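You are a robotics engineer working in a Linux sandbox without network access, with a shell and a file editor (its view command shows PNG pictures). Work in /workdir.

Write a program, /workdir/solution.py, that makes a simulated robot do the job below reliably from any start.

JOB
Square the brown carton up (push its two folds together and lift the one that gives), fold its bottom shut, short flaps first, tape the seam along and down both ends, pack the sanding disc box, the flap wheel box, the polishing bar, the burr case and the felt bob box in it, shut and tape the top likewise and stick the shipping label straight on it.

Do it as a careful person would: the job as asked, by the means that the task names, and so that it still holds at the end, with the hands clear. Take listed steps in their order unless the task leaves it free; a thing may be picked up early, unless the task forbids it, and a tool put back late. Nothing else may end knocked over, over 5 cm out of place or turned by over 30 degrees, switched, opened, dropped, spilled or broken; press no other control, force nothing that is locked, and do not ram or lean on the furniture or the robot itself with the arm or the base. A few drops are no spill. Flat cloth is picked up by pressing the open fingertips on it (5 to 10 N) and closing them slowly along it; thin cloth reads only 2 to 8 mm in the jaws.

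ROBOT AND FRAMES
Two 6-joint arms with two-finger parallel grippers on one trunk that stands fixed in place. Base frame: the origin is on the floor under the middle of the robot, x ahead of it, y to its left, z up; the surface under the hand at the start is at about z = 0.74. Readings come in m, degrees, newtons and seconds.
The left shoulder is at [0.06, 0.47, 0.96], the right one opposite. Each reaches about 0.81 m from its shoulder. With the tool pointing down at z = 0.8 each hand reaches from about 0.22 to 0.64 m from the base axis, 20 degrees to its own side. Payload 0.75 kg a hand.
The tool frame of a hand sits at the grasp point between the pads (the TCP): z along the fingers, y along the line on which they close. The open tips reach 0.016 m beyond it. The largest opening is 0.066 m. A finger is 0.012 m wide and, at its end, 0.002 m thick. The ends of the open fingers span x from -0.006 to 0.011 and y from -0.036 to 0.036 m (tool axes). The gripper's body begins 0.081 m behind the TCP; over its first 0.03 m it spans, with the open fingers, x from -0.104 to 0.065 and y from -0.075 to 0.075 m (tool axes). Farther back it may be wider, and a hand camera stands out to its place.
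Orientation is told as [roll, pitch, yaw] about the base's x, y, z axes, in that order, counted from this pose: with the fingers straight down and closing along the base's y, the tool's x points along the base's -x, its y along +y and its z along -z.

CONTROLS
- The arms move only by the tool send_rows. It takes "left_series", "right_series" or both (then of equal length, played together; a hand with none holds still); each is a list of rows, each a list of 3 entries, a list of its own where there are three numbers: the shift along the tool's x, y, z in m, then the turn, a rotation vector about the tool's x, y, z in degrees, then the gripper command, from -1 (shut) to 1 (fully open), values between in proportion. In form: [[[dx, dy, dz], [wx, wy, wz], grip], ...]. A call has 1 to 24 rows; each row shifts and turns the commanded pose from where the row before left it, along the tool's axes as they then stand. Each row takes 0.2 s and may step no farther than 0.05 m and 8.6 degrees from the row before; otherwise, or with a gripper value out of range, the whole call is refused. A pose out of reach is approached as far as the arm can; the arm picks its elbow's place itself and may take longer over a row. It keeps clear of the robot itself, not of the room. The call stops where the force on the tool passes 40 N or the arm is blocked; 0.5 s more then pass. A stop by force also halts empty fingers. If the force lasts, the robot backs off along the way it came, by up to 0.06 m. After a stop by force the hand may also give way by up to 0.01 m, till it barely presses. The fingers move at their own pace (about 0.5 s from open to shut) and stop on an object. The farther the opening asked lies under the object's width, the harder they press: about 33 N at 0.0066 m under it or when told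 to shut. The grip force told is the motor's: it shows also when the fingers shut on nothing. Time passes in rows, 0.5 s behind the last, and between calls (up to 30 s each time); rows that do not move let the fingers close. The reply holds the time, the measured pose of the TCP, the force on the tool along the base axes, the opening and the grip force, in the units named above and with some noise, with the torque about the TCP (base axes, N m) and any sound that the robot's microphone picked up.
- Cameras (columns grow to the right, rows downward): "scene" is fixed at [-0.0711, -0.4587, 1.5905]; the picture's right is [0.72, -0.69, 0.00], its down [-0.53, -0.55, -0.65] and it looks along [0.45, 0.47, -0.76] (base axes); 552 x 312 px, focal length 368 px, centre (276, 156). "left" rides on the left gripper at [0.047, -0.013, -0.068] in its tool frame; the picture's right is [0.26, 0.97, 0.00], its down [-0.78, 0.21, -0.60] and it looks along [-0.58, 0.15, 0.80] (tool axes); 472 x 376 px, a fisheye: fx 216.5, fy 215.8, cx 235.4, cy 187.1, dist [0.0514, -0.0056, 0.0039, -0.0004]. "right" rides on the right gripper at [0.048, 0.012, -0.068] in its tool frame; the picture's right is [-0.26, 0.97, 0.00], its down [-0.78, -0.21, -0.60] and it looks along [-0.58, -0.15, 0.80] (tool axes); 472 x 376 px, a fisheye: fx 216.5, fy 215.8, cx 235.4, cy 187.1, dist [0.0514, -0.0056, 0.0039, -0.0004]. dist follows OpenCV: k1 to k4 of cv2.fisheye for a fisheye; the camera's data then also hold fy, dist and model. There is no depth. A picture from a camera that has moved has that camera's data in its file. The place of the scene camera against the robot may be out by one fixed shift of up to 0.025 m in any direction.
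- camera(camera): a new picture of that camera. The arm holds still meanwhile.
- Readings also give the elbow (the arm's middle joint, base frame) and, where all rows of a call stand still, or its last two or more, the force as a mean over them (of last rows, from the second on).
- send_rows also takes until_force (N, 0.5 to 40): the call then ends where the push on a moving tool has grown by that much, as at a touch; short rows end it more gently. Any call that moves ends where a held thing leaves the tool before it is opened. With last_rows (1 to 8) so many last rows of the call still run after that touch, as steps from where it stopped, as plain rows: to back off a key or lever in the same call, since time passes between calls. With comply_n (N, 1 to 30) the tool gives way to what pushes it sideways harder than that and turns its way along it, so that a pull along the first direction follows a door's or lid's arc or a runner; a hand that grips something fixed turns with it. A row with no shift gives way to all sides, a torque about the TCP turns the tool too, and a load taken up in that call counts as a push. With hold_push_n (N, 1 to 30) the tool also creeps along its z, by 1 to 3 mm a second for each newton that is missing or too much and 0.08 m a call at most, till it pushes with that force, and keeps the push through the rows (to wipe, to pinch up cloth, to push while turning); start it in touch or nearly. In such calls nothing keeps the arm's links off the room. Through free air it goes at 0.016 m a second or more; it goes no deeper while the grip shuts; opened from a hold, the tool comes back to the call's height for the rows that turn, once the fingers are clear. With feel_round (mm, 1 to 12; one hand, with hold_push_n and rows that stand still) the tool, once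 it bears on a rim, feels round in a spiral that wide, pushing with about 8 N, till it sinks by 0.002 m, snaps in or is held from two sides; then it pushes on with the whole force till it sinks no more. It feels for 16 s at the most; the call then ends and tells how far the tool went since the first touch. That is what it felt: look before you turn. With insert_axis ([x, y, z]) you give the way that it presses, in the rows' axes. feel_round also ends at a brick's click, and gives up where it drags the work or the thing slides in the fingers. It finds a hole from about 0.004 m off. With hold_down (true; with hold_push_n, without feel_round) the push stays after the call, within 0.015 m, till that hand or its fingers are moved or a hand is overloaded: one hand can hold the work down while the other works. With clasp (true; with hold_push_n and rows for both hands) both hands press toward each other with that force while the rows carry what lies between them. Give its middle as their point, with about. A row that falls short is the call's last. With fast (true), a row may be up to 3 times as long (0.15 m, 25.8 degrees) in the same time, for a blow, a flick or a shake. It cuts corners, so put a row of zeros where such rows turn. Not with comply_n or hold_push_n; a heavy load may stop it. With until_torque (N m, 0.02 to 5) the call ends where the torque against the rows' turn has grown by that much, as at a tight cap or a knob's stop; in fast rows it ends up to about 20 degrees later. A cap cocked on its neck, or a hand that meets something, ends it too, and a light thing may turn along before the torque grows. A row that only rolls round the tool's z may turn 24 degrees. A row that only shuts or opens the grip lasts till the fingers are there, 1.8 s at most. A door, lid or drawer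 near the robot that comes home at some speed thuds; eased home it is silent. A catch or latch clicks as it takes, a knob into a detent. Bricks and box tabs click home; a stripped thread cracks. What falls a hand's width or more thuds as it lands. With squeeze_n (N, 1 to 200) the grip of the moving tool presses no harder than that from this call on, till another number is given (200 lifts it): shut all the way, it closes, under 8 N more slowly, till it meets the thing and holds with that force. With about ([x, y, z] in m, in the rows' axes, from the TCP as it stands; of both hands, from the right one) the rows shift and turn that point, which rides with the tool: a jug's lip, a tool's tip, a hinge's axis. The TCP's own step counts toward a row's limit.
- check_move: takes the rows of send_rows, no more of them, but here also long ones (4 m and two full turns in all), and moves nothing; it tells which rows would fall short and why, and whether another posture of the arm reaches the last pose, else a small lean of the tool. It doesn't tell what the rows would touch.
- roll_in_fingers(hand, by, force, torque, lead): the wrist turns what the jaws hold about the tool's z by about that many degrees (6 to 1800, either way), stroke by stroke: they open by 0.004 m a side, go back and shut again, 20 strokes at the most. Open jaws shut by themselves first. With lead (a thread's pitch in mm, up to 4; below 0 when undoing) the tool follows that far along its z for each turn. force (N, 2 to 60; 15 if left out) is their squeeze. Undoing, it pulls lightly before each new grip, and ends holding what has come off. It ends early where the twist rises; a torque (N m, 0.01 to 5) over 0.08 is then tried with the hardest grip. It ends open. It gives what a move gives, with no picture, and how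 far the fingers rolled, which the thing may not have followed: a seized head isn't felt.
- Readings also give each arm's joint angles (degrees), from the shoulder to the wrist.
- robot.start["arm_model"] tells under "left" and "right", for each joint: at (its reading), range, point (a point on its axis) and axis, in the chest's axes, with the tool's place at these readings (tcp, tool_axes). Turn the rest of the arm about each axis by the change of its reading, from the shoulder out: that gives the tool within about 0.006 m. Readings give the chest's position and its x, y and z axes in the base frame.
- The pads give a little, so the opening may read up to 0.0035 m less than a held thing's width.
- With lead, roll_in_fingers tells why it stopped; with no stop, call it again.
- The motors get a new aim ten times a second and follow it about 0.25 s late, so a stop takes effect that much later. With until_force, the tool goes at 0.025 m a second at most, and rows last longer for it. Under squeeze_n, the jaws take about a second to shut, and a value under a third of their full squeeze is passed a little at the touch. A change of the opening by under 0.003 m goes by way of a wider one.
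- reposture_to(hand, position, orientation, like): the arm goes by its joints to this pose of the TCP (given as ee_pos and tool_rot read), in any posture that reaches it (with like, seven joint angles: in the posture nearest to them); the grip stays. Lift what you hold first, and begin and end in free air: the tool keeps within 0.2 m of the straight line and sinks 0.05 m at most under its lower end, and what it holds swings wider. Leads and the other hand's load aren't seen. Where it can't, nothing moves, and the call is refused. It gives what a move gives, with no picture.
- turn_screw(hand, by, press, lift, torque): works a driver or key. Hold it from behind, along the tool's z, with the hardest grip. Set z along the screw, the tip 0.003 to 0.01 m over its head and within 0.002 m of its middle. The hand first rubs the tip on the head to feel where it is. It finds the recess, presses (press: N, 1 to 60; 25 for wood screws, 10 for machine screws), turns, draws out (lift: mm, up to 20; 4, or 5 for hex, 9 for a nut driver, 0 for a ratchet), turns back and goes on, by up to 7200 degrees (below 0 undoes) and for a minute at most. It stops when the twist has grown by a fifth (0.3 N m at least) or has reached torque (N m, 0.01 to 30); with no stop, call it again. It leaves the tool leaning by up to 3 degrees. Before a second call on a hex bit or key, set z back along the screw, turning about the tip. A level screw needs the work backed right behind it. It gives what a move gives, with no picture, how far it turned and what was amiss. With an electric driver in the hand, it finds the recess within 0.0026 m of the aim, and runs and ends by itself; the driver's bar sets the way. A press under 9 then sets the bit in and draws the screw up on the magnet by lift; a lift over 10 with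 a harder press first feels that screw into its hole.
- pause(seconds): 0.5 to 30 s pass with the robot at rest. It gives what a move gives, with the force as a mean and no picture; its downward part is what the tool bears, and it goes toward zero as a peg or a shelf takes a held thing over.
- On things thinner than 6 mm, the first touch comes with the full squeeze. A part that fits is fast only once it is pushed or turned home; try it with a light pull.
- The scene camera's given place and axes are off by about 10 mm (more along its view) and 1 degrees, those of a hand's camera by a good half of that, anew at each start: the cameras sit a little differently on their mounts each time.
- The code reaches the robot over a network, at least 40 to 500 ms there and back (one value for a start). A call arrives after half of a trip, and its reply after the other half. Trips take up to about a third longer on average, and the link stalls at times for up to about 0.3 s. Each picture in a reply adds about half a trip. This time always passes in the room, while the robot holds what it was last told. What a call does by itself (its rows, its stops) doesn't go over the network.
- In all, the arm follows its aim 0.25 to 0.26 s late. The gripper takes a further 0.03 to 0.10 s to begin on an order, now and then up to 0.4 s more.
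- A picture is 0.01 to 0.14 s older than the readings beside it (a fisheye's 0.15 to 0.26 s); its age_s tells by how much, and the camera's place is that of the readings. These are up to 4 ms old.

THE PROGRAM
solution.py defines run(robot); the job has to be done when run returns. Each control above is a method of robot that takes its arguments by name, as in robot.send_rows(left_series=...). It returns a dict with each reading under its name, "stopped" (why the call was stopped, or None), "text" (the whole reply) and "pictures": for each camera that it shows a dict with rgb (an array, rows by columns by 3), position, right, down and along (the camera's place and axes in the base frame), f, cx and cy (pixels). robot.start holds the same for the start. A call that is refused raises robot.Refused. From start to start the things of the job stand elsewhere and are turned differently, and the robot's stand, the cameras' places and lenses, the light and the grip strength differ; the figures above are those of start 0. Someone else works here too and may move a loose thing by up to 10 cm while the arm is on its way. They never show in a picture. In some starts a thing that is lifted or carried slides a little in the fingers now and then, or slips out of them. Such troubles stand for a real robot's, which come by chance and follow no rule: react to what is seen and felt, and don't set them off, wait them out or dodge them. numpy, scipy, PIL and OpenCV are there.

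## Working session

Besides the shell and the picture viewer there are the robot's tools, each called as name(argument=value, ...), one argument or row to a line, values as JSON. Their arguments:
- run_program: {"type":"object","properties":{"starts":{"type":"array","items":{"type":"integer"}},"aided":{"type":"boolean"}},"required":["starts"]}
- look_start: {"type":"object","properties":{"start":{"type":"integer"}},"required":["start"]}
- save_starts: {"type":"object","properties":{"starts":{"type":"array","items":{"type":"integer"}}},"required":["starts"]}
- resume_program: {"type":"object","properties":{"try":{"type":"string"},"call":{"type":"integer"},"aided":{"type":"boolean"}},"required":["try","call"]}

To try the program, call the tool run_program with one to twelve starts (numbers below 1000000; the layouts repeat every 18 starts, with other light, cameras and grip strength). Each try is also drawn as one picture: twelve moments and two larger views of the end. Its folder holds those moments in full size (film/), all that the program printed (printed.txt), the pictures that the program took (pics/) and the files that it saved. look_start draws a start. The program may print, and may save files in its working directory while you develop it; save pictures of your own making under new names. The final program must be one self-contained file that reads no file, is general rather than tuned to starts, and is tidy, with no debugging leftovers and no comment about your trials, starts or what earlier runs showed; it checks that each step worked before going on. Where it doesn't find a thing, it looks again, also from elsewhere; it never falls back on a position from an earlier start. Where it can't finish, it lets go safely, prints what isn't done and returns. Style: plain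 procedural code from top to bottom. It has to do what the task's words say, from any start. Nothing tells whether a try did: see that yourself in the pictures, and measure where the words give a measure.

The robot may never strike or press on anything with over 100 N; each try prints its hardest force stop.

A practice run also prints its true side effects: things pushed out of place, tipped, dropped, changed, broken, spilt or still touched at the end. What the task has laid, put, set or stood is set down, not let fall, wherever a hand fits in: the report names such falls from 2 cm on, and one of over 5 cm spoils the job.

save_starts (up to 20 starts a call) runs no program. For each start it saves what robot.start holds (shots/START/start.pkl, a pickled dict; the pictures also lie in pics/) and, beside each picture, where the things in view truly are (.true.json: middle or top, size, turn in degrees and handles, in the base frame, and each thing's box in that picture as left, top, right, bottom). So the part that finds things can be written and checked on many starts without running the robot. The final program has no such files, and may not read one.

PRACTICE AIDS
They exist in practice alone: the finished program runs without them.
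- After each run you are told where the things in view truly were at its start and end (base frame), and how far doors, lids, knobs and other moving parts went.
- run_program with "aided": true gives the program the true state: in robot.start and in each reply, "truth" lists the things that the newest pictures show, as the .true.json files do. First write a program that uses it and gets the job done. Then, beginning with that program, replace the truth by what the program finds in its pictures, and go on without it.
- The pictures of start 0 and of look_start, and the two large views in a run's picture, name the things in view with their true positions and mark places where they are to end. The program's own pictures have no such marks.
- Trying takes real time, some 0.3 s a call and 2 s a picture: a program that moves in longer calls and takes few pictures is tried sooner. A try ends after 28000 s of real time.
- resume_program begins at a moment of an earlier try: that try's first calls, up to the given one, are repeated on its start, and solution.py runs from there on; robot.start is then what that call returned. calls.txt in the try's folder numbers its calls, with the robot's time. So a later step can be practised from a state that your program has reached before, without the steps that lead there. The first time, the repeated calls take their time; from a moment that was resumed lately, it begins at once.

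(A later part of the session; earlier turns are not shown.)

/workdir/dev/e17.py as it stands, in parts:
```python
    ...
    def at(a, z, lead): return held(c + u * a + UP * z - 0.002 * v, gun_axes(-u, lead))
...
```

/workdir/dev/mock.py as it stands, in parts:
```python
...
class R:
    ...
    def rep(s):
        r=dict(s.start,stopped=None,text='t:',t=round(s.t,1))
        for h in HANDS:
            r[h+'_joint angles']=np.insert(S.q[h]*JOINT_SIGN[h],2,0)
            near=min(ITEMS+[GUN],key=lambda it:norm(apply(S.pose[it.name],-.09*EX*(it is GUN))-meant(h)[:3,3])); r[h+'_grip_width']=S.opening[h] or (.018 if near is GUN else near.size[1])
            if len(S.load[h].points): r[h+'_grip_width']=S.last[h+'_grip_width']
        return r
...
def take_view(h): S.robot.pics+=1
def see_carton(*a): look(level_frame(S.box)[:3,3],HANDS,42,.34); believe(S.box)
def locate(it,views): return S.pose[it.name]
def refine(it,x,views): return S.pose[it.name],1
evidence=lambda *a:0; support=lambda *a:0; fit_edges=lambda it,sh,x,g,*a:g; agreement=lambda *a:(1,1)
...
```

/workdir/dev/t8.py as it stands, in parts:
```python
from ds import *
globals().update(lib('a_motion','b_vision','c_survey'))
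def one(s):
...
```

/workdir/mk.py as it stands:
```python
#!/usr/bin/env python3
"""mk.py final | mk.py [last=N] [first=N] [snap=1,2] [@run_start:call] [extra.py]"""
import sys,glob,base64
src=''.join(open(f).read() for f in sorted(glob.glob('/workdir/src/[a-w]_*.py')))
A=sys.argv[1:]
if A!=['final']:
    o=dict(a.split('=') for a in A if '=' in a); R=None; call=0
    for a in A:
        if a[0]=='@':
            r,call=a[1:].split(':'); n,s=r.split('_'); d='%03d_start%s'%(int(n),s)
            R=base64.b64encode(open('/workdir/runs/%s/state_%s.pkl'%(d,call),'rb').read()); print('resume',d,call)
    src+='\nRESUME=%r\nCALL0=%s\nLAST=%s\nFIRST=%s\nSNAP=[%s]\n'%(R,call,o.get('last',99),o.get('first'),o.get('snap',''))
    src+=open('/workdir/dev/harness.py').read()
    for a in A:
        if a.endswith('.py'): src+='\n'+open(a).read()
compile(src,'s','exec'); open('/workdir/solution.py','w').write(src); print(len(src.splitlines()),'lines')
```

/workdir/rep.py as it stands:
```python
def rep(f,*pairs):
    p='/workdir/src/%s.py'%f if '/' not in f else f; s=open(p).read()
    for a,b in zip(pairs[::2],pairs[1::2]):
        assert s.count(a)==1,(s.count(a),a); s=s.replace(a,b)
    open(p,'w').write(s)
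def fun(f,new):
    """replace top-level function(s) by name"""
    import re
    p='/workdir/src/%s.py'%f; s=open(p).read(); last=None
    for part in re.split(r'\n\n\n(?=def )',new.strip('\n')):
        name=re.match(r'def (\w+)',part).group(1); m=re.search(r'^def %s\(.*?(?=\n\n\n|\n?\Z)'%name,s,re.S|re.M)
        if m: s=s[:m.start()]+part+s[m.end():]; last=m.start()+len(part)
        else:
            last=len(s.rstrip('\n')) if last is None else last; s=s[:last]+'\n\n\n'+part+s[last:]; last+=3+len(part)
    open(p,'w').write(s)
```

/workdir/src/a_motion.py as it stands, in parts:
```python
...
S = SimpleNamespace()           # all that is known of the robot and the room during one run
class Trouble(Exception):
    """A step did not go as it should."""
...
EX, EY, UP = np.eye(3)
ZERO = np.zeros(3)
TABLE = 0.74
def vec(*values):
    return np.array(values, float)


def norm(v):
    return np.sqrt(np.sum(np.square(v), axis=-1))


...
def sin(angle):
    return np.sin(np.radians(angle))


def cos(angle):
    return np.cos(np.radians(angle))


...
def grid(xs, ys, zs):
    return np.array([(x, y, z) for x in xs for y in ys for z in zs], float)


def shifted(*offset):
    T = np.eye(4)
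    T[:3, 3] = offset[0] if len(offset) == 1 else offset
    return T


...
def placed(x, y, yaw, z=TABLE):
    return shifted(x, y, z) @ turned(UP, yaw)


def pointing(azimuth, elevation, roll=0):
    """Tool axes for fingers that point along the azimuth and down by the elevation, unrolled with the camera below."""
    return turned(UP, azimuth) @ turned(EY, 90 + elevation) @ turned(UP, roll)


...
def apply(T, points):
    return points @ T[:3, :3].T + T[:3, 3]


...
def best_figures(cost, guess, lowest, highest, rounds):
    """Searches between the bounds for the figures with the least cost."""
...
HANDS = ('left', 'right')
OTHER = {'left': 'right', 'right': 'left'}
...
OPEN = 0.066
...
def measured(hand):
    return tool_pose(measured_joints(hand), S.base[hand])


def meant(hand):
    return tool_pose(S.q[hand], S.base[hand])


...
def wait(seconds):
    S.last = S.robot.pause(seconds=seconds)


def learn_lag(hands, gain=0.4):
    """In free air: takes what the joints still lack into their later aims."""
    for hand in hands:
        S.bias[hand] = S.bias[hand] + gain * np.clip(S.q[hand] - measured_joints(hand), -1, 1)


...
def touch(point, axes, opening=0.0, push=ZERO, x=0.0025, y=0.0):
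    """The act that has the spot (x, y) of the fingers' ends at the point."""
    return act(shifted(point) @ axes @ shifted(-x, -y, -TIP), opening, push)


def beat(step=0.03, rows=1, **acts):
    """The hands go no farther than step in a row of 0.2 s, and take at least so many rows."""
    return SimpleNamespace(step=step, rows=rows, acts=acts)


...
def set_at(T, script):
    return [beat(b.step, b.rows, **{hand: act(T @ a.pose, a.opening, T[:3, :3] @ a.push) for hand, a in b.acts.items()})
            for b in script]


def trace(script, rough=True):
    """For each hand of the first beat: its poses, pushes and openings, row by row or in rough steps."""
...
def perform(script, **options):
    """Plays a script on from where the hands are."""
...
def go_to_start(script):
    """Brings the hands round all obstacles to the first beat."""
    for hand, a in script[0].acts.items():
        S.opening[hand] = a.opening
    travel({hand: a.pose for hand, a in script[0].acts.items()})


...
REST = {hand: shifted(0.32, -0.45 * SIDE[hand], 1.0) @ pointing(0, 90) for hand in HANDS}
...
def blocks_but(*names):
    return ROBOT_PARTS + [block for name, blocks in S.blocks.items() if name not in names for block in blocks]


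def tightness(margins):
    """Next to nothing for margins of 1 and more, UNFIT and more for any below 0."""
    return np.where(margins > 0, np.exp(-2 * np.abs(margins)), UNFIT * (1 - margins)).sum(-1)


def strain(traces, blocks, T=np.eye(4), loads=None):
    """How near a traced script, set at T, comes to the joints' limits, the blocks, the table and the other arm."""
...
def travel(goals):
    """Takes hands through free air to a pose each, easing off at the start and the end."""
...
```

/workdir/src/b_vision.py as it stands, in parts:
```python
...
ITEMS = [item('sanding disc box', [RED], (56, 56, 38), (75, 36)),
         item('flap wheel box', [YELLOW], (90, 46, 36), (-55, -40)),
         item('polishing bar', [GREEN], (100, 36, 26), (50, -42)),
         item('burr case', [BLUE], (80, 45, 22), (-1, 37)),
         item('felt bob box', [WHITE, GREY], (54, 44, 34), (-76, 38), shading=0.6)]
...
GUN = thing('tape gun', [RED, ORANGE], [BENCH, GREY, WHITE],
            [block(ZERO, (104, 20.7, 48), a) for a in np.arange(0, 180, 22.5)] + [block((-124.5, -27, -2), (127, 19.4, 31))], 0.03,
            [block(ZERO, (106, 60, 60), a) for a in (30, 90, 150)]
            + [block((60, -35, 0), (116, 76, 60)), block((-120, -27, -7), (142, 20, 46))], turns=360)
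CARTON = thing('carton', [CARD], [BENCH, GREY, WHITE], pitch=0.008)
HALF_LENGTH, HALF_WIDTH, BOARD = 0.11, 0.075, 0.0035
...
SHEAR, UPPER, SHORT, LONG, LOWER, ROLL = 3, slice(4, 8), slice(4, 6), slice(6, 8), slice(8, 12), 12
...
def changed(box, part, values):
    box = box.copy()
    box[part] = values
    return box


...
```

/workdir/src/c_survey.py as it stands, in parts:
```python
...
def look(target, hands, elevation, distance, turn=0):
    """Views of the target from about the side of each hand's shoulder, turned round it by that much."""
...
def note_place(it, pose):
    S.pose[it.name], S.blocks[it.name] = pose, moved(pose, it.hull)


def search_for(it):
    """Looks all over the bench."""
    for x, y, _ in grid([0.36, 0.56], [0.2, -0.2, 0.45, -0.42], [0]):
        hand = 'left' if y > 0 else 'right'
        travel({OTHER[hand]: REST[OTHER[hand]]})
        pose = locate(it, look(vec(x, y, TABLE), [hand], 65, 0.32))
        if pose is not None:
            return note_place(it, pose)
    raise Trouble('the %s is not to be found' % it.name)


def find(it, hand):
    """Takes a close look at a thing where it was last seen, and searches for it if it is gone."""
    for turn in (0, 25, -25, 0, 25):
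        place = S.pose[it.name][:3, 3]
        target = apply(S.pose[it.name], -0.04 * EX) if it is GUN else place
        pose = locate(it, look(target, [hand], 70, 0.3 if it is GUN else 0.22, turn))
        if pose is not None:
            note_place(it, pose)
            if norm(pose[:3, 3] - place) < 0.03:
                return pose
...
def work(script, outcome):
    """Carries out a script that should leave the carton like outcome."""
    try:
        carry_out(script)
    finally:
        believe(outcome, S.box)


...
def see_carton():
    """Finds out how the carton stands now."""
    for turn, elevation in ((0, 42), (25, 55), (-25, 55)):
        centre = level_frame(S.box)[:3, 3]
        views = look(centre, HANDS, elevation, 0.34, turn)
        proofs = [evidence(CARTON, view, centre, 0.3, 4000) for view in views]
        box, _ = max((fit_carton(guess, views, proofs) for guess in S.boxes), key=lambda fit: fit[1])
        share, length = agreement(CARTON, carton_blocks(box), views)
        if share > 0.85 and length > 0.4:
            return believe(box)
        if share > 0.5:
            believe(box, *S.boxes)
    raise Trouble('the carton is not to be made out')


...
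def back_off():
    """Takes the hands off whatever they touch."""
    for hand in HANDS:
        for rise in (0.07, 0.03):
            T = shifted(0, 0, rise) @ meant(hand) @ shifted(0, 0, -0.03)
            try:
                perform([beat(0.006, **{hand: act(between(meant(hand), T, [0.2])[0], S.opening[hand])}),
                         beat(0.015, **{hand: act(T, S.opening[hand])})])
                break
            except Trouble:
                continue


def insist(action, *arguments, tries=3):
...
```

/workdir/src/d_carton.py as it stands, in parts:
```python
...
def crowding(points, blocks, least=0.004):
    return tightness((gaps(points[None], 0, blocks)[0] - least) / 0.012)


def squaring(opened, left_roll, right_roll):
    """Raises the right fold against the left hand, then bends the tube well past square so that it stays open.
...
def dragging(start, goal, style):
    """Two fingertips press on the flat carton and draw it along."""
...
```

```bash
cd /workdir && python - <<'EOF'
from rep import *
fun('d_carton','''def squaring(opened, left_roll, right_roll, floor=0.0):
    """Raises the right fold against the left hand, then bends the tube well past square so that it stays open.

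    The frame lies on the table under the left fold; opened is the angle that the short walls have at the start.
    A fold gives only if it is pushed right on its crease, so the right fingertip first feels for the table: floor.
    """
    def left(x, z, tilt, push=ZERO):
        return touch(vec(x, 0, z), pointing(0, 90 - tilt, left_roll), 0, push)

    def right(angle, x=0.0, z=0.0, tilt=15, push=ZERO, finger=1):
        fold = 2 * vec(HALF_LENGTH + HALF_WIDTH * cos(angle), 0, HALF_WIDTH * sin(angle)) + [-0.006, 0, floor + 0.004]
        return touch(fold + [x, 0, z], pointing(180, 90 - tilt, right_roll), OPEN, push, y=-finger * sin(right_roll) * OPEN / 2)

    def tilt(angle):
        return np.interp(angle, [60, 65, 85, 98], [35, 38, 46, 50])

    def squeeze(angle, step, rows=1):
        force = np.interp(angle, [7, 12, 25, 40, 60], [16, 14, 8, 4, 2]) * EX
        return beat(step, rows, left=left(-0.006, 0, tilt(angle), force - 2 * UP), right=right(angle, push=-force))

    room, low = max(0, 0.11 * cos(opened) - 0.01), -0.0102 * (opened < 4)
    feeling = [beat(step, left=left(-0.006, z, tilt(opened), -force * UP), right=right(opened, 0.014, low + z, push=-force * UP))
               for z, step, force in ((0.09, 0, 0), (0.013, 0.015, 0), (0, 0.003, 2))]
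    lifting = [beat(0.003, right=right(opened, 0.011)), beat(0.003, right=right(opened)), squeeze(opened, 0.004, 4),
               *(squeeze(angle, 0.002 + angle / 5000) for angle in (7, 12, 25) if angle > opened)]
    bending = [*(squeeze(angle, 0.01) for angle in (40, 50, 60) if angle > opened),
               beat(0.003, left=left(-0.006, 0.008, tilt(opened) + 2, 2 * EX)),
               *(beat(0.012, left=left(room - 0.006, 0.01, tilt(angle), 2 * EX), right=right(angle, room, z, push=-2 * EX))
                 for angle, z in ((65, -0.003), (85, -0.007), (98, -0.012)) if angle > opened),
               beat(0.003, right=right(98, room, -0.018, 10, -2 * EX)),
               beat(left=left(room - 0.09, 0.04, 50)), beat(left=left(room - 0.2, 0.15, 40)),
               *(beat(0.008, right=right(angle, room - 0.065, 0.001, 0, -force * UP, -1))
                 for angle, force in ((110, 5), (120, 5), (130, 6), (136, 8)))]
    leaving = [beat(0.01, right=right(angle, room - 0.06, z, 0, finger=-1))
               for angle, z in ((130, 0.004), (115, 0.006), (100, 0.011), (90, 0.036))]
    return feeling, lifting, bending, leaving


def open_carton():
    """Squares the carton up, or first draws it to where both folds can be got at."""
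    box, blocks, opened = S.box, blocks_but('carton'), 90 - S.box[SHEAR]
    rolls = [(a, b) for a in (90, -90) for b in (90, -90)]
    traces = [trace(sum(squaring(opened, *roll)[:3], [])) for roll in rolls]
    swept = grid(np.linspace(-0.185, 0.185, 15), np.linspace(-0.124, 0.124, 11), [0.025])

    def fold_frame(x):
        return placed(*x[:3]) @ shifted(-HALF_LENGTH - HALF_WIDTH * cos(opened), x[3], 0)

    def cost(x):
        return (strain(traces[int(x[4])], blocks, fold_frame(x)) + crowding(apply(placed(*x[:3]), swept), blocks, 0)
                + tightness(vec(x[0] - S.edge - 0.06) / 0.02) + 5 * abs(x[3]) + norm((x[:3] - box[:3]) * [4, 4, 0.01]))

    def scripts(floor=0.0):
        return [set_at(fold_frame(here), part) for part in squaring(opened, *rolls[int(here[4])], floor)]

    def span():
        return norm((measured('right') - measured('left'))[:2, 3])

    x = np.r_[box[:3], 0, 0]
    here, here_cost = best_figures(cost, x, x - [0, 0, 0, 0.025, 0], x + [0, 0, 0, 0.025, 3.99], 4)
    if opened < 8 and here_cost > 2.5 + 2 * S.drags:
        there, there_cost = best_figures(cost, here, [0.3, -0.08, -115, -0.025, 0], [0.56, 0.16, -65, 0.025, 3.99], 35)
        if there_cost < here_cost - 0.5:
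            style, _ = best_figures(lambda y: strain(trace(dragging(box[:3], there[:3], y)), blocks) + norm(y[1::3]) * 8,
                                    [0.1, 0, 80] * 2, [0.07, -0.03, 65] * 2, [0.14, 0.03, 85] * 2, 6)
            S.drags += 1
            return work(dragging(box[:3], there[:3], style), changed(box, slice(3), there[:3]))
    go_to_start(scripts()[0])
    if review([take_view(hand) for hand in HANDS]):
        return
    middle = apply(placed(*box[:3]), 0.025 * cos(opened) * EX)
    work(scripts()[0], changed(box, [0, 1, SHEAR], [middle[0], middle[1], 0]))
    _, lifting, bending, leaving = scripts(np.clip((measured('right') - meant('right'))[2, 3] - 0.0015, -0.003, 0.003))
    perform(lifting[:1])
    learn_lag(['right'], 1)
    perform(lifting[1:3])
    before = span()
    perform(lifting[2:])
    if opened < 8 and before - span() < 0.009:
        perform(lifting[::-1])
        raise Trouble('the folds do not give')
    perform(bending)
    wait(20 if opened < 60 else 10)
    perform(leaving)''')
fun('c_survey','''def search_for(it):
    """Looks all over the bench."""
    for x, y, _ in grid([0.36, 0.56], [-0.42, 0.45, 0.2, -0.2], [0]):
        hand = 'left' if y > 0 else 'right'
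        travel({OTHER[hand]: REST[OTHER[hand]]})
        pose = locate(it, look(vec(x, y, TABLE), [hand], 65, 0.32))
        if pose is not None:
            return note_place(it, pose)
    raise Trouble('the %s is not to be found' % it.name)


def review(views):
    """Notes loose things that the views show to have been moved, and tells whether there are any."""
    changes = 0
    for it in ITEMS + [GUN]:
        pose = locate(it, views) if it.name in S.blocks and it.name not in S.packed else None
        if pose is not None and 0.015 < norm((pose - S.pose[it.name])[:3, 3]) < 0.13:
            note_place(it, pose)
            changes += 1
    return changes > 0''')
rep('c_survey','''        proofs = [evidence(CARTON, view, centre, 0.3, 4000) for view in views]
''','''        review(views)
        proofs = [evidence(CARTON, view, centre, 0.3, 4000) for view in views]
''','''            except Trouble:
                continue
''','''            except Trouble:
                continue
    reset_aims()
''')
rep('dev/mock.py','def locate(it,views): return S.pose[it.name]','''def locate(it,views): return S.pose[it.name]
def reset_aims(): pass''')
EOF
./mk.py last=3 snap=1,2,3; cat dev/e18.py dev/e17.py; sed -n 1,60p dev/e14.py
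```

```text
1757 lines
def main():
    look(); c, u, a, th = tbox(); u = unit(u * [1, 1, 0]); v = np.cross(UP, u); print(c, azim(u))
    def flap(s, b, r, off=0.0025): return c + UP * (0.0485 + r * cosd(b) + off * sind(b)) + s * v * (0.075 - r * sind(b) + off * cosd(b))
    def wedge(z, a=0.004): return tip(c + 0.027 * v + a * u + UP * z, frame(-UP, x=-v), 0.0025)
    def near(b): return tip(flap(-1, b, 0.058), frame((v * cosd(35) - u * sind(35)) * cosd(40) - UP * sind(40), x=-UP), -0.0035 if b < 40 else 0.0085)
    def far(b): return tip(flap(1, b, 0.056), rot(u, b / 6 - 25) @ frame(u * cosd(40) - UP * sind(40), x=-UP), 0.0085)
    def more(tag): brief(tag); print('     ', *[(S.u[h] - read_q(h)).round(1) for h in SH])
    move(**{h: (cmd(h)[0] + s * u * 0.07 + UP * 0.03, None) for h, s in SIDE.items()})
    S.grip.update(left=1, right=-1); S.box = c, np.column_stack([u, v, UP]), V(0.114, 0.079, 0.124)
    approach(dict(left=wedge(0.09, -0.16), right=near(-25)), dict(left=wedge(0.075)), dict(left=wedge(0.035), right=near(90)))
    move(left=wedge(0.075)); move(left=wedge(0.065), step=0.02); more(65)
    for z in (0.055, 0.045, 0.036): move(left=wedge(z), step=0.005); more(z)
    snap('right'); snap('left')
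    for bs in [range(-20, 1, 5), range(5, 16, 5), range(20, 31, 5), range(35, 46, 5), range(50, 66, 5), range(70, 91, 5)]:
        play({'right': [near(b) for b in bs]}, push={'right': 2 * (v * cosd(bs[-1]) - UP * sind(bs[-1]))}); more(bs[-1])
    move(right=near(90), push={'right': -6 * UP}); snap('scene')
    move(left=wedge(0.08), step=0.02); move(left=wedge(0.15, -0.1), step=0.02); more('out'); S.grip['left'] = -1
    jmove(left=pick('left', [(far(-30)[0] + UP * 0.05, far(-30)[1]), far(-30), far(90)])); move(left=far(-30))
    for bs in [range(-20, 1, 5), range(5, 16, 5), range(20, 31, 5), range(35, 61, 5), range(65, 91, 5)]:
        play({'left': [far(b) for b in bs]}, push={'left': -2 * (v * cosd(bs[-1]) + UP * sind(bs[-1]))}); more(bs[-1])
    snap('scene')
def main():
    c, u = V(0.3421, -0.0119, 0.864), dirn(-28); v = np.cross(UP, u)
    S.gun['p'] = S.gun['p'] + V(0.0025, 0, 0)
    def at(a, z, lead): return held(c + u * a + UP * z - 0.002 * v, gun_axes(-u, lead))
    def go(a, z, lead, fu, fz, step=0.005):
        move(right=at(a, z, lead), step=step, push={'right': fu * u + fz * UP})
        p, R = fk('right', S.q['right'] + lean1('right', S.q['right'], S.push['right'], S.at['right'])); d = p + R @ S.at['right'] - c
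        print(S.last['t'], 'aim', np.round(V(d @ u, d @ v, d[2]) * 1000))
    move(left=(None, None), push={'left': -12 * UP})
    go(0.1255, 0.01, -6, -3, 0); go(0.1255, 0.012, -6, -7.5, 0, 0.0005); go(0.1255, 0.03, -6, -7.5, 0); go(0.1255, 0.046, -6, -7.5, 0)
    go(0.11, 0.054, -6, -4, 0); go(0.092, 0.062, -6, 0, 0); go(0.090, 0.062, -6, 0, -7, 0.0005)
    for a in (0.08, 0.07, 0.06, 0.05, 0.04): go(a, 0.062, -6 + (0.09 - a) * 200, 0, -7)
    brief()
    move(left=(cmd('left')[0] + UP * 0.02, None), step=0.004, push={'left': 0 * u}); brief('left up')
    move(left=(cmd('left')[0] + UP * 0.02 - u * 0.06, None))
    def side(a, out, up): return tip(c + a * u + (0.055 + out) * v + UP * (0.05 + up), frame(-v * cosd(35) - UP * sind(35), x=-UP), 0.0085)
    jmove(left=pick('left', [side(-0.1, 0.06, 0.04)])); move(left=side(-0.03, 0.0, 0.02)); move(left=side(-0.03, 0, 0), step=0.005, push={'left': -12 * UP}); brief()
    for a in np.linspace(0.02, -0.105, 6): go(a, 0.062, 4 + (0.04 - a) * 280, 0, -7)
    go(-0.118, 0.05, 50, 0, -3.5); go(-0.128, 0.036, 55, 0, 0); brief()
    go(-0.1255, 0.035, 58, 4, 0, 0.001); go(-0.1255, 0.034, 58, 8, 0, 0.0005); brief(); go(-0.1255, 0.02, 58, 8, 0); go(-0.1255, 0.0, 58, 8, 0); go(-0.1255, -0.01, 58, 8, 0); brief(); snap('scene')
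    go(-0.1255, -0.012, 55, 0, 0, 0.0005)
    go(-0.18, -0.0, 35, 0, 0, 0.01); move(right=at(-0.18, 0.09, 5), left=side(-0.03, 0.08, 0.05), push={'left': 0 * u}); snap('scene'); gunt()
    jmove(left=pick('left', [lookat('left', c - u * 0.11 + UP * 0.02, c - u * 0.21 + v * 0.16 + UP * 0.09)])); brief(); snap('left')
    jmove(left=pick('left', [(c + u * 0.13 + v * 0.07 + UP * 0.1, frame(V(0.4, -0.4, -0.6), x=V(1, 0.3, 0)))])); snap('left')
def boxnow(c0=None, yaw=None):
    look(); c, u, a, th = tbox()
    if 'MOCK' in globals() and yaw: c, u = c0, dirn(yaw)
    u = unit(u * [1, 1, 0]); print(c, azim(u), th); return c, u, np.cross(UP, u)
def fails(name, least): return 'MOCK' not in globals() and T()['brown carton ' + name]['now'] < least
def long_flaps(c, u, v):
    def flap(s, b, r, off=0.0025): return c + UP * (0.0485 + r * cosd(b) + off * sind(b)) + s * v * (0.075 - r * sind(b) + off * cosd(b))
    def along(s, el, roll): return rot(u, -roll) @ frame(-s * u * cosd(el) - UP * sind(el), x=-UP)
    def near(b, up=0.0):
        low = c[2] + 0.040
        p = flap(-1, b, 0.053) + 0.066 * u; roll = math.degrees(math.asin(min(1, (p[2] - low) / 0.066)))
        if b < 36:
            roll = np.interp(b, [0, 35], [35, 54]); p = flap(-1, b, 0.075) + 0.066 * u
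            p -= (p[2] - low - 0.066 * sind(roll)) / cosd(roll) * (v * sind(roll) + UP * cosd(roll))
        return tip(p + UP * up, along(1, 50, roll), 0.0085, 0.033)
    def held_down(roll, y): return tip(flap(-1, 90, 0.05) + 0.066 * u, along(1, 50, roll), 0.0085, y)
    def short(back, out=0.0): return tip(c - (0.072 + 0.7 * back) * u + (0.0785 + out) * v + UP * (0.037 + back), along(-1, 58, 0), 0.0085, 0.0165)
    def far(b): return tip(flap(1, b, 0.056) - 0.0 * u, along(-1, 40, 25 - b / 6), 0.0085)
    def hold(b): return tip(flap(-1, b, 0.045) + 0.01 * u, along(1, 50, -15), 0.0085)
    wait(4); move(right=hold(-10), push={'right': 0 * v}, step=0.02)
    S.grip.update(left=-1, right=-1)
    move(left=(cmd('left')[0] + v * 0.04, None), right=hold(10))
    play({'right': [hold(b) for b in range(20, 91, 10)]}); move(right=hold(90), push={'right': -12 * UP}); brief()
    move(left=far(-30)); brief()
    for bs in [range(-20, 31, 5), range(35, 61, 5), range(65, 91, 5)]:
        play({'left': [far(b) for b in bs]}, push={'left': -6 * (v * cosd(bs[-1]) + UP * sind(bs[-1])), 'right': 4 * v * cosd(bs[-1]) - 12 * UP}); brief(bs[-1])
    wait(8); snap('scene')
    move(**{h: (cmd(h)[0] + UP * 0.07 - s * v * 0.03, None) for h, s in SIDE.items()}, step=0.01, push={h: np.zeros(3) for h in SH}); brief()
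def main():
    c, u, v = boxnow(); C = V(0.345, -0.008, c[2]), -28
    long_flaps(c, u, v)
    c, u, v = boxnow()
    slide(c, azim(u), *C, 0.11)
    c, u, v = boxnow(*C)
    S.grip.update(left=1, right=1)
    R = frame(u * sind(40) - UP * cosd(40), x=-u)
    roller = V(0.514, -0.2655, 0.770); G = np.eye(3)
    approach(dict(left=tip(c - 0.07 * u + UP * 0.15, R, 0.0085), right=held(roller + UP * 0.1, G)), dict(right=held(roller, G)))
    move(left=tip(c - 0.07 * u + UP * 0.052, R, 0.0085), step=0.007, push={'left': -8 * UP}); brief('hold')
    if 'MOCK' not in globals() and T()['brown carton back bottom flap']['now'] < 80: return
    move(right=held(roller, G), step=0.015); grip(right=-1, n=3, squeeze_n=16); look(); gunt()
    move(right=held(roller + UP * 0.1 + EX * 0.025, G), step=0.01); gunt()
    move(right=held(roller + UP * 0.19 + EX * 0.06, G), step=0.01); gunt(); grip(right=-1, n=3, squeeze_n=200); gunt(use=True)
    def at(a, z, lead): return held(c + u * a + UP * z - 0.005 * v, gun_axes(-u, lead))
    move(right=(V(0.38, -0.2, 1.05), None))
    move(right=at(0.16, 0.02, 0)); gunt(use=True)
    move(right=at(0.135, 0.0, -6), step=0.01); gunt()
    move(right=at(0.1255, 0.0, -6), step=0.002, push={'right': -3 * u}); gunt(); brief()
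    move(right=at(0.1255, 0.048, -3), step=0.005); gunt()
    play({'right': [at(0.1135 + 0.012 * cosd(k), 0.050 + 0.012 * sind(k), -3 + k * 10 / 90) for k in range(15, 91, 15)]}, push={'right': -4 * UP}); gunt()
    move(right=at(0.04, 0.062, 7), step=0.006); gunt(); brief(); snap('left'); snap('scene')
    move(left=(cmd('left')[0] + UP * 0.02, None), step=0.004, push={'left': 0 * u}); brief('left up')
    move(left=(cmd('left')[0] + UP * 0.02 - u * 0.06, None))
    jmove(left=pick('left', [lookat('left', c - u * 0.11 + UP * 0.02, c - u * 0.2 + v * 0.2 + UP * 0.06)])); brief(); snap('left')
    move(right=at(-0.11, 0.062, 40), step=0.006); gunt(); brief(); snap('left'); snap('scene')
    play({'right': [at(-0.1135 - 0.012 * sind(k), 0.050 + 0.012 * cosd(k), 40 + k * 12 / 90) for k in range(15, 91, 15)]}, push={'right': 2 * u}); gunt(); brief()
    move(right=at(-0.1255, -0.01, 52), step=0.005); gunt(); brief(); snap('left')
    for k in (1, 2, 3, 4):
        move(right=at(-0.1255 - 0.003 * k, -0.01 - 0.002 * k, 52 - 8 * k), step=0.01); gunt(); brief(); snap('left')
```

run_program(
  starts=[0,13,5,2],
  aided=true,
)

```text
start 0: the program ran to its end; ended at 335 s after 118 calls; force stops 0; side effects: none; picture: runs/046_start0/film.png
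truly, at the start (base frame, m): brown carton middle [0.416, 0.069, 0.742], turned -78.0 degrees; sanding disc box middle [0.366, 0.286, 0.759], turned 85.0 degrees; brown carton inside top [0.375, 0.06, 0.818], turned -78.0 degrees; flap wheel box middle [0.613, 0.482, 0.758], turned -36.0 degrees; polishing bar middle [0.442, 0.352, 0.753], turned -75.0 degrees; burr case middle [0.424, -0.353, 0.751], turned 5.0 degrees; felt bob box middle [0.446, -0.469, 0.757], turned 173.0 degrees; shipping label middle [0.572, 0.32, 0.815], turned -108.0 degrees; brown carton back bottom flap middle [0.363, -0.095, 0.751], turned to 0.0 degrees (shut 90.0, open 0.0); brown carton back wall middle [0.448, -0.077, 0.751], turned to 178.0 degrees (shut 90.0, open 0.0); brown carton front bottom flap middle [0.332, 0.051, 0.742], turned to 0.0 degrees (shut 90.0, open 0.0); brown carton left bottom flap middle [0.328, 0.086, 0.748], turned to 0.0 degrees (shut 90.0, open 0.0); brown carton back top flap middle [0.532, -0.06, 0.751], turned to 0.0 degrees (shut 90.0, open 0.0); brown carton left wall middle [0.409, 0.104, 0.748], turned to 2.0 degrees (shut 90.0, open 0.0); brown carton left top flap middle [0.49, 0.121, 0.748], turned to 0.0 degrees (shut 90.0, open 0.0); red tape gun middle [0.59, -0.223, 0.769], turned 0.0 degrees
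truly, at the end (base frame, m): brown carton middle [0.287, 0.141, 0.864], turned -115.0 degrees; sanding disc box middle [0.366, 0.286, 0.759], turned 85.0 degrees; brown carton inside top [0.356, 0.109, 0.906], turned -115.0 degrees; flap wheel box middle [0.613, 0.482, 0.758], turned -36.0 degrees; polishing bar middle [0.442, 0.352, 0.753], turned -75.0 degrees; burr case middle [0.424, -0.353, 0.751], turned 5.0 degrees; felt bob box middle [0.446, -0.469, 0.757], turned 173.0 degrees; shipping label middle [0.572, 0.32, 0.815], turned -108.0 degrees; brown carton right bottom flap middle [0.313, 0.018, 0.946], turned to 0.0 degrees (shut 90.0, open 0.0); brown carton right wall middle [0.314, 0.018, 0.864], turned to 98.7 degrees (shut 90.0, open 0.0); brown carton front bottom flap middle [0.287, 0.141, 0.95], turned to 0.1 degrees (shut 90.0, open 0.0); brown carton back bottom flap middle [0.434, 0.098, 0.95], turned to 0.0 degrees (shut 90.0, open 0.0); brown carton right top flap middle [0.313, 0.018, 0.782], turned to 0.0 degrees (shut 90.0, open 0.0); brown carton back wall middle [0.434, 0.098, 0.864], turned to 81.3 degrees (shut 90.0, open 0.0); brown carton left bottom flap middle [0.408, 0.221, 0.946], turned to -0.0 degrees (shut 90.0, open 0.0); brown carton front top flap middle [0.288, 0.141, 0.778], turned to 1.3 degrees (shut 90.0, open 0.0)
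truly, parts that move: brown carton back bottom flap turns from 90 (shut) to 0 (open) degrees: 0 at the start, 0 to 0 on the way, 0 at the end; brown carton back wall turns from 90 (shut) to 0 (open) degrees: 178 at the start, 45 to 178 on the way, 81.3 at the end; brown carton front bottom flap turns from 90 (shut) to 0 (open) degrees: 0 at the start, 0 to 0.1 on the way, 0.1 at the end; brown carton left bottom flap turns from 90 (shut) to 0 (open) degrees: 0 at the start, 0 to 0 on the way, -0 at the end; brown carton back top flap turns from 90 (shut) to 0 (open) degrees: 0 at the start, 0 to 0 on the way, -0 at the end; brown carton left wall turns from 90 (shut) to 0 (open) degrees: 2 at the start, 2 to 135 on the way, 98.7 at the end; brown carton left top flap turns from 90 (shut) to 0 (open) degrees: 0 at the start, 0 to 0 on the way, -0 at the end; brown carton front top flap turns from 90 (shut) to 0 (open) degrees: 0 at the start, 0 to 1.3 on the way, 1.3 at the end
FAILED in 3: an arm was stopped on its way

start 13: the program ran to its end; ended at 376 s after 124 calls; force stops 0; side effects: none; picture: runs/046_start13/film.png
truly, at the start (base frame, m): brown carton middle [0.345, 0.15, 0.742], turned -90.0 degrees; sanding disc box middle [0.244, 0.519, 0.759], turned 133.0 degrees; brown carton inside top [0.303, 0.15, 0.818], turned -90.0 degrees; flap wheel box middle [0.354, 0.532, 0.758], turned -36.0 degrees; polishing bar middle [0.556, 0.234, 0.753], turned 130.0 degrees; burr case middle [0.271, -0.387, 0.751], turned 114.0 degrees; felt bob box middle [0.384, -0.366, 0.757], turned -19.0 degrees; shipping label middle [0.473, 0.395, 0.815], turned -90.0 degrees; brown carton back wall middle [0.345, 0.0, 0.751], turned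 to 178.0 degrees (shut 90.0, open 0.0); brown carton back top flap middle [0.431, 0.0, 0.751], turned to 0.0 degrees (shut 90.0, open 0.0); brown carton back bottom flap middle [0.259, 0.0, 0.751], turned to 0.0 degrees (shut 90.0, open 0.0); brown carton front top flap middle [0.431, 0.15, 0.742], turned to 0.0 degrees (shut 90.0, open 0.0); brown carton left wall middle [0.345, 0.185, 0.748], turned to 2.0 degrees (shut 90.0, open 0.0); brown carton front bottom flap middle [0.259, 0.15, 0.742], turned to 0.0 degrees (shut 90.0, open 0.0); brown carton left top flap middle [0.428, 0.185, 0.748], turned to 0.0 degrees (shut 90.0, open 0.0); red tape gun middle [0.363, -0.215, 0.769], turned 0.0 degrees
truly, at the end (base frame, m): brown carton middle [0.352, 0.054, 0.742], turned -88.0 degrees; sanding disc box middle [0.244, 0.519, 0.759], turned 133.0 degrees; flap wheel box middle [0.354, 0.532, 0.758], turned -36.0 degrees; polishing bar middle [0.556, 0.234, 0.753], turned 130.0 degrees; burr case middle [0.271, -0.387, 0.751], turned 114.0 degrees; felt bob box middle [0.384, -0.366, 0.757], turned -19.0 degrees; shipping label middle [0.473, 0.395, 0.815], turned -90.0 degrees; brown carton back bottom flap middle [0.266, 0.022, 0.892], turned to 0.0 degrees (shut 90.0, open 0.0); brown carton left bottom flap middle [0.267, 0.149, 0.818], turned to -0.0 degrees (shut 90.0, open 0.0); brown carton right bottom flap middle [0.273, -0.074, 0.817], turned to 1.4 degrees (shut 90.0, open 0.0); brown carton back wall middle [0.353, 0.024, 0.892], turned to 101.5 degrees (shut 90.0, open 0.0); brown carton left wall middle [0.349, 0.151, 0.818], turned to 78.5 degrees (shut 90.0, open 0.0); brown carton right wall middle [0.355, -0.073, 0.817], turned to 78.5 degrees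 (shut 90.0, open 0.0); brown carton back top flap middle [0.439, 0.027, 0.891], turned to 1.6 degrees (shut 90.0, open 0.0); brown carton left top flap middle [0.432, 0.153, 0.818], turned to -0.0 degrees (shut 90.0, open 0.0); brown carton right top flap middle [0.438, -0.07, 0.817], turned to 0.0 degrees (shut 90.0, open 0.0)
truly, parts that move: brown carton back wall turns from 90 (shut) to 0 (open) degrees: 178 at the start, 45 to 178 on the way, 101.5 at the end; brown carton back top flap turns from 90 (shut) to 0 (open) degrees: 0 at the start, 0 to 1.6 on the way, 1.6 at the end; brown carton back bottom flap turns from 90 (shut) to 0 (open) degrees: 0 at the start, 0 to 0 on the way, 0 at the end; brown carton front top flap turns from 90 (shut) to 0 (open) degrees: 0 at the start, 0 to 0.1 on the way, 0.1 at the end; brown carton left wall turns from 90 (shut) to 0 (open) degrees: 2 at the start, 2 to 135 on the way, 78.5 at the end; brown carton front bottom flap turns from 90 (shut) to 0 (open) degrees: 0 at the start, 0 to 1.2 on the way, 1.2 at the end; brown carton left top flap turns from 90 (shut) to 0 (open) degrees: 0 at the start, 0 to 0 on the way, -0 at the end; brown carton left bottom flap turns from 90 (shut) to 0 (open) degrees: 0 at the start, 0 to 0 on the way, -0 at the end
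FAILED in 2: the carton does not take the shape that it should

start 5: the program ran to its end; ended at 230 s after 100 calls; force stops 0; side effects: none; picture: runs/046_start5/film.png
truly, at the start (base frame, m): brown carton middle [0.314, 0.129, 0.742], turned -80.0 degrees; sanding disc box middle [0.217, 0.325, 0.759], turned -117.0 degrees; brown carton inside top [0.273, 0.121, 0.818], turned -80.0 degrees; flap wheel box middle [0.332, 0.39, 0.758], turned 84.0 degrees; polishing bar middle [0.242, 0.57, 0.753], turned -93.0 degrees; burr case middle [0.422, -0.354, 0.751], turned 5.0 degrees; felt bob box middle [0.224, -0.393, 0.757], turned -86.0 degrees; shipping label middle [0.479, 0.358, 0.815], turned -105.0 degrees; label feeder middle [0.516, 0.348, 0.777], turned -105.0 degrees; brown carton left top flap middle [0.389, 0.178, 0.748], turned to 0.0 degrees (shut 90.0, open 0.0); red tape gun middle [0.42, -0.195, 0.769], turned 2.0 degrees; brown carton left wall middle [0.308, 0.163, 0.748], turned to 2.0 degrees (shut 90.0, open 0.0); brown carton front top flap middle [0.399, 0.144, 0.742], turned to 0.0 degrees (shut 90.0, open 0.0); brown carton left bottom flap middle [0.227, 0.149, 0.748], turned to 0.0 degrees (shut 90.0, open 0.0); depth sleeve middle [0.415, -0.82, 0.797], turned -90.0 degrees; brown carton front bottom flap middle [0.229, 0.113, 0.742], turned to 0.0 degrees (shut 90.0, open 0.0)
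truly, at the end (base frame, m): brown carton middle [0.33, 0.13, 0.742], turned -80.0 degrees; sanding disc box middle [0.217, 0.325, 0.759], turned -117.0 degrees; brown carton inside top [0.288, 0.123, 0.818], turned -80.0 degrees; flap wheel box middle [0.332, 0.39, 0.758], turned 84.0 degrees; polishing bar middle [0.242, 0.57, 0.753], turned -93.0 degrees; burr case middle [0.422, -0.354, 0.751], turned 5.0 degrees; felt bob box middle [0.224, -0.393, 0.757], turned -86.0 degrees; shipping label middle [0.479, 0.358, 0.815], turned -105.0 degrees; brown carton back bottom flap middle [0.272, -0.033, 0.751], turned to 0.0 degrees (shut 90.0, open 0.0); brown carton left bottom flap middle [0.242, 0.15, 0.748], turned to 0.0 degrees (shut 90.0, open 0.0); brown carton left wall middle [0.324, 0.165, 0.748], turned to 2.0 degrees (shut 90.0, open 0.0); brown carton back wall middle [0.357, -0.017, 0.751], turned to 178.0 degrees (shut 90.0, open 0.0); brown carton front bottom flap middle [0.245, 0.115, 0.742], turned to 0.1 degrees (shut 90.0, open 0.0); brown carton left top flap middle [0.405, 0.18, 0.748], turned to 0.0 degrees (shut 90.0, open 0.0); brown carton front top flap middle [0.415, 0.146, 0.742], turned to 0.1 degrees (shut 90.0, open 0.0); brown carton back top flap middle [0.441, -0.002, 0.751], turned to 0.0 degrees (shut 90.0, open 0.0)
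truly, parts that move: brown carton left top flap turns from 90 (shut) to 0 (open) degrees: 0 at the start, 0 to 0 on the way, 0 at the end; brown carton left wall turns from 90 (shut) to 0 (open) degrees: 2 at the start, 2 to 2 on the way, 2 at the end; brown carton front top flap turns from 90 (shut) to 0 (open) degrees: 0 at the start, 0 to 0.1 on the way, 0.1 at the end; brown carton left bottom flap turns from 90 (shut) to 0 (open) degrees: 0 at the start, 0 to 0 on the way, 0 at the end; brown carton front bottom flap turns from 90 (shut) to 0 (open) degrees: 0 at the start, 0 to 0.1 on the way, 0.1 at the end; brown carton right wall turns from 90 (shut) to 0 (open) degrees: 2 at the start, 2 to 2 on the way, 2 at the end; brown carton right bottom flap turns from 90 (shut) to 0 (open) degrees: -0 at the start, -0 to -0 on the way, 0 at the end; brown carton back wall turns from 90 (shut) to 0 (open) degrees: 178 at the start, 178 to 178 on the way, 178 at the end
FAILED in 1: the carton does not take the shape that it should

start 2: the program ran to its end; ended at 315 s after 108 calls; force stops 0; side effects: none; picture: runs/046_start2/film.png
truly, at the start (base frame, m): sanding disc box middle [0.699, 0.207, 0.759], turned -122.0 degrees; brown carton inside top [0.453, 0.1, 0.818], turned -90.0 degrees; flap wheel box middle [0.505, 0.411, 0.758], turned -146.0 degrees; polishing bar middle [0.509, 0.304, 0.753], turned -40.0 degrees; burr case middle [0.384, -0.454, 0.751], turned 40.0 degrees; felt bob box middle [0.563, -0.44, 0.757], turned -24.0 degrees; shipping label middle [0.623, 0.345, 0.815], turned -90.0 degrees; brown carton back bottom flap middle [0.409, -0.05, 0.751], turned to 0.0 degrees (shut 90.0, open 0.0); brown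 carton left bottom flap middle [0.413, 0.135, 0.748], turned to 0.0 degrees (shut 90.0, open 0.0); brown carton left wall middle [0.495, 0.135, 0.748], turned to 2.0 degrees (shut 90.0, open 0.0); brown carton front bottom flap middle [0.409, 0.1, 0.742], turned to 0.0 degrees (shut 90.0, open 0.0); brown carton back wall middle [0.495, -0.05, 0.751], turned to 178.0 degrees (shut 90.0, open 0.0); brown carton left top flap middle [0.577, 0.135, 0.748], turned to 0.0 degrees (shut 90.0, open 0.0); label feeder middle [0.661, 0.345, 0.777], turned -90.0 degrees; brown carton front top flap middle [0.581, 0.1, 0.742], turned to 0.0 degrees (shut 90.0, open 0.0); brown carton back top flap middle [0.581, -0.05, 0.751], turned to 0.0 degrees (shut 90.0, open 0.0)
truly, at the end (base frame, m): brown carton middle [0.33, 0.033, 0.864], turned -93.0 degrees; sanding disc box middle [0.699, 0.207, 0.759], turned -122.0 degrees; brown carton inside top [0.407, 0.029, 0.906], turned -93.0 degrees; flap wheel box middle [0.505, 0.411, 0.758], turned -146.0 degrees; polishing bar middle [0.509, 0.304, 0.753], turned -40.0 degrees; burr case middle [0.384, -0.454, 0.751], turned 40.0 degrees; felt bob box middle [0.563, -0.44, 0.757], turned -24.0 degrees; shipping label middle [0.623, 0.345, 0.815], turned -90.0 degrees; brown carton front bottom flap middle [0.331, 0.033, 0.95], turned to 1.0 degrees (shut 90.0, open 0.0); brown carton right bottom flap middle [0.403, -0.046, 0.914], turned to 80.7 degrees (shut 90.0, open 0.0); brown carton left bottom flap middle [0.411, 0.102, 0.914], turned to 80.8 degrees (shut 90.0, open 0.0); brown carton right wall middle [0.401, -0.083, 0.864], turned to 89.7 degrees (shut 90.0, open 0.0); brown carton left wall middle [0.413, 0.14,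 0.864], turned to 89.7 degrees (shut 90.0, open 0.0); brown carton back bottom flap middle [0.484, 0.024, 0.95], turned to 0.0 degrees (shut 90.0, open 0.0); brown carton right top flap middle [0.401, -0.083, 0.782], turned to 0.0 degrees (shut 90.0, open 0.0); brown carton back wall middle [0.484, 0.024, 0.864], turned to 90.3 degrees (shut 90.0, open 0.0)
truly, parts that move: brown carton back bottom flap turns from 90 (shut) to 0 (open) degrees: 0 at the start, 0 to 0 on the way, 0 at the end; brown carton left bottom flap turns from 90 (shut) to 0 (open) degrees: 0 at the start, 0 to 133.9 on the way, 80.8 at the end; brown carton left wall turns from 90 (shut) to 0 (open) degrees: 2 at the start, 2 to 135 on the way, 89.7 at the end; brown carton front bottom flap turns from 90 (shut) to 0 (open) degrees: 0 at the start, 0 to 1 on the way, 1 at the end; brown carton back wall turns from 90 (shut) to 0 (open) degrees: 178 at the start, 45 to 178 on the way, 90.3 at the end; brown carton left top flap turns from 90 (shut) to 0 (open) degrees: 0 at the start, 0 to 0 on the way, -0 at the end; brown carton front top flap turns from 90 (shut) to 0 (open) degrees: 0 at the start, 0 to 0.2 on the way, 0.2 at the end; brown carton back top flap turns from 90 (shut) to 0 (open) degrees: 0 at the start, 0 to 0 on the way, 0 at the end
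ok
```

```bash
cd /workdir && cat > s.sh <<'EOF'
#!/bin/bash
# s.sh RUN [first step] [egrep pattern]
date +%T; for d in runs/$(printf %03d $1)_*; do echo "=== $d"; sed -n "/STEP ${2:-0} /,\$p" $d/out.txt | egrep "${3:-STEP|SEEN|TRUE|TROUBLE|STOP|END|heard|Error}" | cut -c1-${4:-150}; done
EOF
chmod +x s.sh; ./s.sh 46 1
```

```text
02:03:16
=== runs/046_start0
53 t125 STEP 1 squaring the carton up
60 t149  SEEN (414.0 -18.4) yaw -89.2 wall 1 up[0 0 0 0] low[0 0 0 0] roll 90 cpu 3
60 t149  TRUE (418.0 -18.5 746) yaw -88.9 tilt 0 wall 2.0 b[0? 0 0 0] t[- 0 0 0]
67 t167  SEEN (406.0 -20.9) yaw -93.6 wall 1 up[0 0 0 0] low[0 0 0 0] roll 90 cpu 4
67 t167  TRUE (410.0 -21.0 746) yaw -93.4 tilt 0 wall 2.0 b[0? 0 0 0] t[- 0 0 0]
87 t232  SEEN (404.3 -44.9) yaw -94.2 wall 92 up[ 3  2  0 -1] low[1 1 0 0] roll 90 cpu 3
87 t232  TRUE (406.5 -45.0 818) yaw -94.0 tilt 0 wall 92.7 b[0 0 0 0?] t[0 0 0 0?]
87 t232 STEP 2 turning it bottom up
95 t266  SEEN (357.6 120.6) yaw -115.3 wall 98 up[ 2  5 -1  1] low[1 0 1 1] roll 0 cpu 4
95 t266  TRUE (360.5 119.5 864) yaw -114.8 tilt 90 wall 98.7 b[0 0 0 0] t[0 0? 0? 1]
95 t266 STEP 3 folding the short bottom flaps
96 t266 STOP stopped in row 10 (left hand): the arm was blocked; the commanded pose is now the measured one t: 280.3 left_ee_pos: [0.2563, 0.2324, 1.2
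96 t280 TROUBLE an arm was stopped on its way ['work', 'carry_out', 'go_to_start', 'travel', 'play']
103 t290  SEEN (358.5 121.9) yaw -114.9 wall 98 up[1 2 0 1] low[0 0 0 1] roll 0 cpu 4
103 t290  TRUE (360.5 119.5 864) yaw -114.8 tilt 90 wall 98.7 b[0 0 0 0] t[0? 0? 0 1]
105 t301 TROUBLE the right arm cannot go straight to where it is needed ['work_until', 'bend', 'work', 'carry_out', 'perform']
106 t304 TROUBLE the right arm cannot go straight to where it is needed ['run', 'fold_short_flaps', 'work_until', 'back_off', 'perform']
106 t304 TROUBLE the right arm cannot go straight to where it is needed ['run', 'fold_short_flaps', 'work_until', 'back_off', 'perform']
112 t313  SEEN (357.2 120.2) yaw -115.3 wall 99 up[2 5 0 2] low[1 1 1 1] roll 0 cpu 4
112 t313  TRUE (360.5 119.5 864) yaw -114.8 tilt 90 wall 98.7 b[0 0 0 0] t[0 0? 0? 1]
114 t325 TROUBLE the right arm cannot go straight to where it is needed ['work_until', 'bend', 'work', 'carry_out', 'perform']
115 t327 TROUBLE the right arm cannot go straight to where it is needed ['run', 'fold_short_flaps', 'work_until', 'back_off', 'perform']
115 t327 TROUBLE the right arm cannot go straight to where it is needed ['run', 'fold_short_flaps', 'work_until', 'back_off', 'perform']
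118 t329 STOP stopped in row 24 (left hand): the arm was blocked (upper arm on something outside); the commanded pose is now the measured one t: 335.1
118 t335 TROUBLE an arm was stopped on its way ['see_carton', 'look', 'go_to_start', 'travel', 'play']
118 t335 END FAILED in 3: an arm was stopped on its way cpu 51
=== runs/046_start13
56 t141 STEP 1 squaring the carton up
64 t170  SEEN (325.7 54.1) yaw -89.3 wall 2 up[0 0 0 0] low[0 0 0 0] roll 90 cpu 3
64 t170  TRUE (323.0 50.0 746) yaw -90.0 tilt 0 wall 2.0 b[0? 0 0 0] t[0? 0 0 0]
70 t184  SEEN (325.8 54.3) yaw -89.3 wall 2 up[0 0 0 0] low[0 0 0 0] roll 90 cpu 2
70 t184  TRUE (323.0 50.0 746) yaw -90.0 tilt 0 wall 2.0 b[0? 0 0 0] t[0? 0 0 0]
77 t202  SEEN (324.9 53.0) yaw -91.2 wall 2 up[0 0 0 0] low[0 0 0 0] roll 90 cpu 3
77 t202  TRUE (322.0 49.0 746) yaw -91.7 tilt 0 wall 2.0 b[0? 0 0 0] t[0? 0 0 0]
97 t274  SEEN (321.8 30.2) yaw -91.7 wall 93 up[1 0 1 4] low[1 2 0 0] roll 90 cpu 3
97 t274  TRUE (319.0 25.5 818) yaw -91.7 tilt 0 wall 92.7 b[0 0 0 0?] t[0 0 0 0?]
97 t274 STEP 2 turning it bottom up
105 t306  SEEN (313.7 104.7) yaw -98.3 wall 83 up[2 0 1 4] low[1 1 1 0] roll 90 cpu 3
105 t306  TRUE (312.5 100.5 818) yaw -98.6 tilt 0 wall 82.6 b[1 0 0 0?] t[0 0 1 0?]
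108 t325 TROUBLE the left arm cannot go straight to where it is needed ['work_until', 'move_carton', 'work', 'carry_out', 'perform']
116 t343  SEEN (314.0 104.8) yaw -98.6 wall 83 up[2 0 0 4] low[1 1 1 0] roll 90 cpu 4
116 t343  TRUE (312.5 100.5 818) yaw -98.6 tilt 0 wall 82.6 b[1 0 0 1?] t[0 0 1 0?]
124 t375  SEEN (354.9 42.7) yaw -87.8 wall 79 up[5 3 1 2] low[1 1 2 0] roll 90 cpu 4
124 t375  TRUE (352.5 39.0 817) yaw -88.3 tilt 0 wall 78.5 b[1 0 0 1?] t[0 0 1 0?]
124 t375 TROUBLE the carton does not take the shape that it should ['<module>', 'run', '<lambda>', 'tip_carton', 'work_until']
124 t375 END FAILED in 2: the carton does not take the shape that it should cpu 58
=== runs/046_start2
59 t140 STEP 1 squaring the carton up
68 t173  SEEN (418.9 -0.4) yaw -84.7 wall 2 up[0 0 0 0] low[0 0 0 0] roll 90 cpu 4
68 t173  TRUE (416.5 0.5 746) yaw -84.9 tilt 0 wall 2.0 b[0 0 0 0] t[0? 0 0 0]
88 t240  SEEN (420.0 -25.1) yaw -84.4 wall 93 up[ 1  3  1 -1] low[0 1 1 0] roll 90 cpu 3
88 t240  TRUE (416.5 -24.5 818) yaw -84.9 tilt 0 wall 92.7 b[0 0 0 1] t[0 0 0 0?]
88 t240 STEP 2 turning it bottom up
97 t274  SEEN (409.8 27.8) yaw -93.1 wall 91 up[0 4 2 0] low[1 0 0 0] roll 0 cpu 3
97 t274  TRUE (406.5 28.5 864) yaw -92.9 tilt 90 wall 90.6 b[0 0 0 1] t[0 0 0? 0?]
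97 t274 STEP 3 folding the short bottom flaps
108 t313  SEEN (410.4 27.7) yaw -93.1 wall 90 up[78 81  2  3] low[1 1 0 1] roll 0 cpu 4
108 t313  TRUE (407.0 28.5 864) yaw -92.9 tilt 90 wall 89.7 b[80 80 0 1] t[0 0? 0? 0?]
108 t313 END ok cpu 37
=== runs/046_start5
58 t130 STEP 1 squaring the carton up
65 t145  SEEN (343.5 58.1) yaw -78.7 wall 2 up[0 0 0 0] low[0 0 0 0] roll 90 cpu 3
65 t145  TRUE (342.0 56.5 746) yaw -79.0 tilt 0 wall 2.0 b[0 0 0 0] t[0? 0 0 0]
72 t162  SEEN (342.3 59.1) yaw -80.7 wall 2 up[0 0 0 0] low[0 0 0 0] roll 90 cpu 3
72 t162  TRUE (341.5 57.0 746) yaw -80.8 tilt 0 wall 2.0 b[0? 0 0 0] t[0? 0 0 0]
79 t180  SEEN (343.2 58.8) yaw -80.3 wall 2 up[0 0 0 0] low[0 0 0 0] roll 90 cpu 3
79 t180  TRUE (341.5 56.5 746) yaw -80.3 tilt 0 wall 2.0 b[0? 0 0 0] t[0? 0 0 0]
86 t197  SEEN (343.5 58.8) yaw -80.2 wall 2 up[0 0 0 0] low[0 0 0 0] roll 90 cpu 3
86 t197  TRUE (342.5 56.0 746) yaw -80.3 tilt 0 wall 2.0 b[0? 0 0 0] t[0? 0 0 0]
93 t213  SEEN (343.7 57.9) yaw -80.3 wall 2 up[0 0 0 0] low[0 0 0 0] roll 90 cpu 3
93 t213  TRUE (342.5 56.0 746) yaw -80.3 tilt 0 wall 2.0 b[0? 0 0 0] t[0? 0 0 0]
100 t230  SEEN (344.3 58.5) yaw -79.6 wall 2 up[0 0 0 0] low[0 0 0 0] roll 90 cpu 3
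100 t230  TRUE (343.5 56.5 746) yaw -79.6 tilt 0 wall 2.0 b[0? 0 0 0] t[0? 0 0 0]
100 t230 TROUBLE the carton does not take the shape that it should ['_run_code', '<module>', 'run', 'square_up', 'work_until']
100 t230 END FAILED in 1: the carton does not take the shape that it should cpu 45
```

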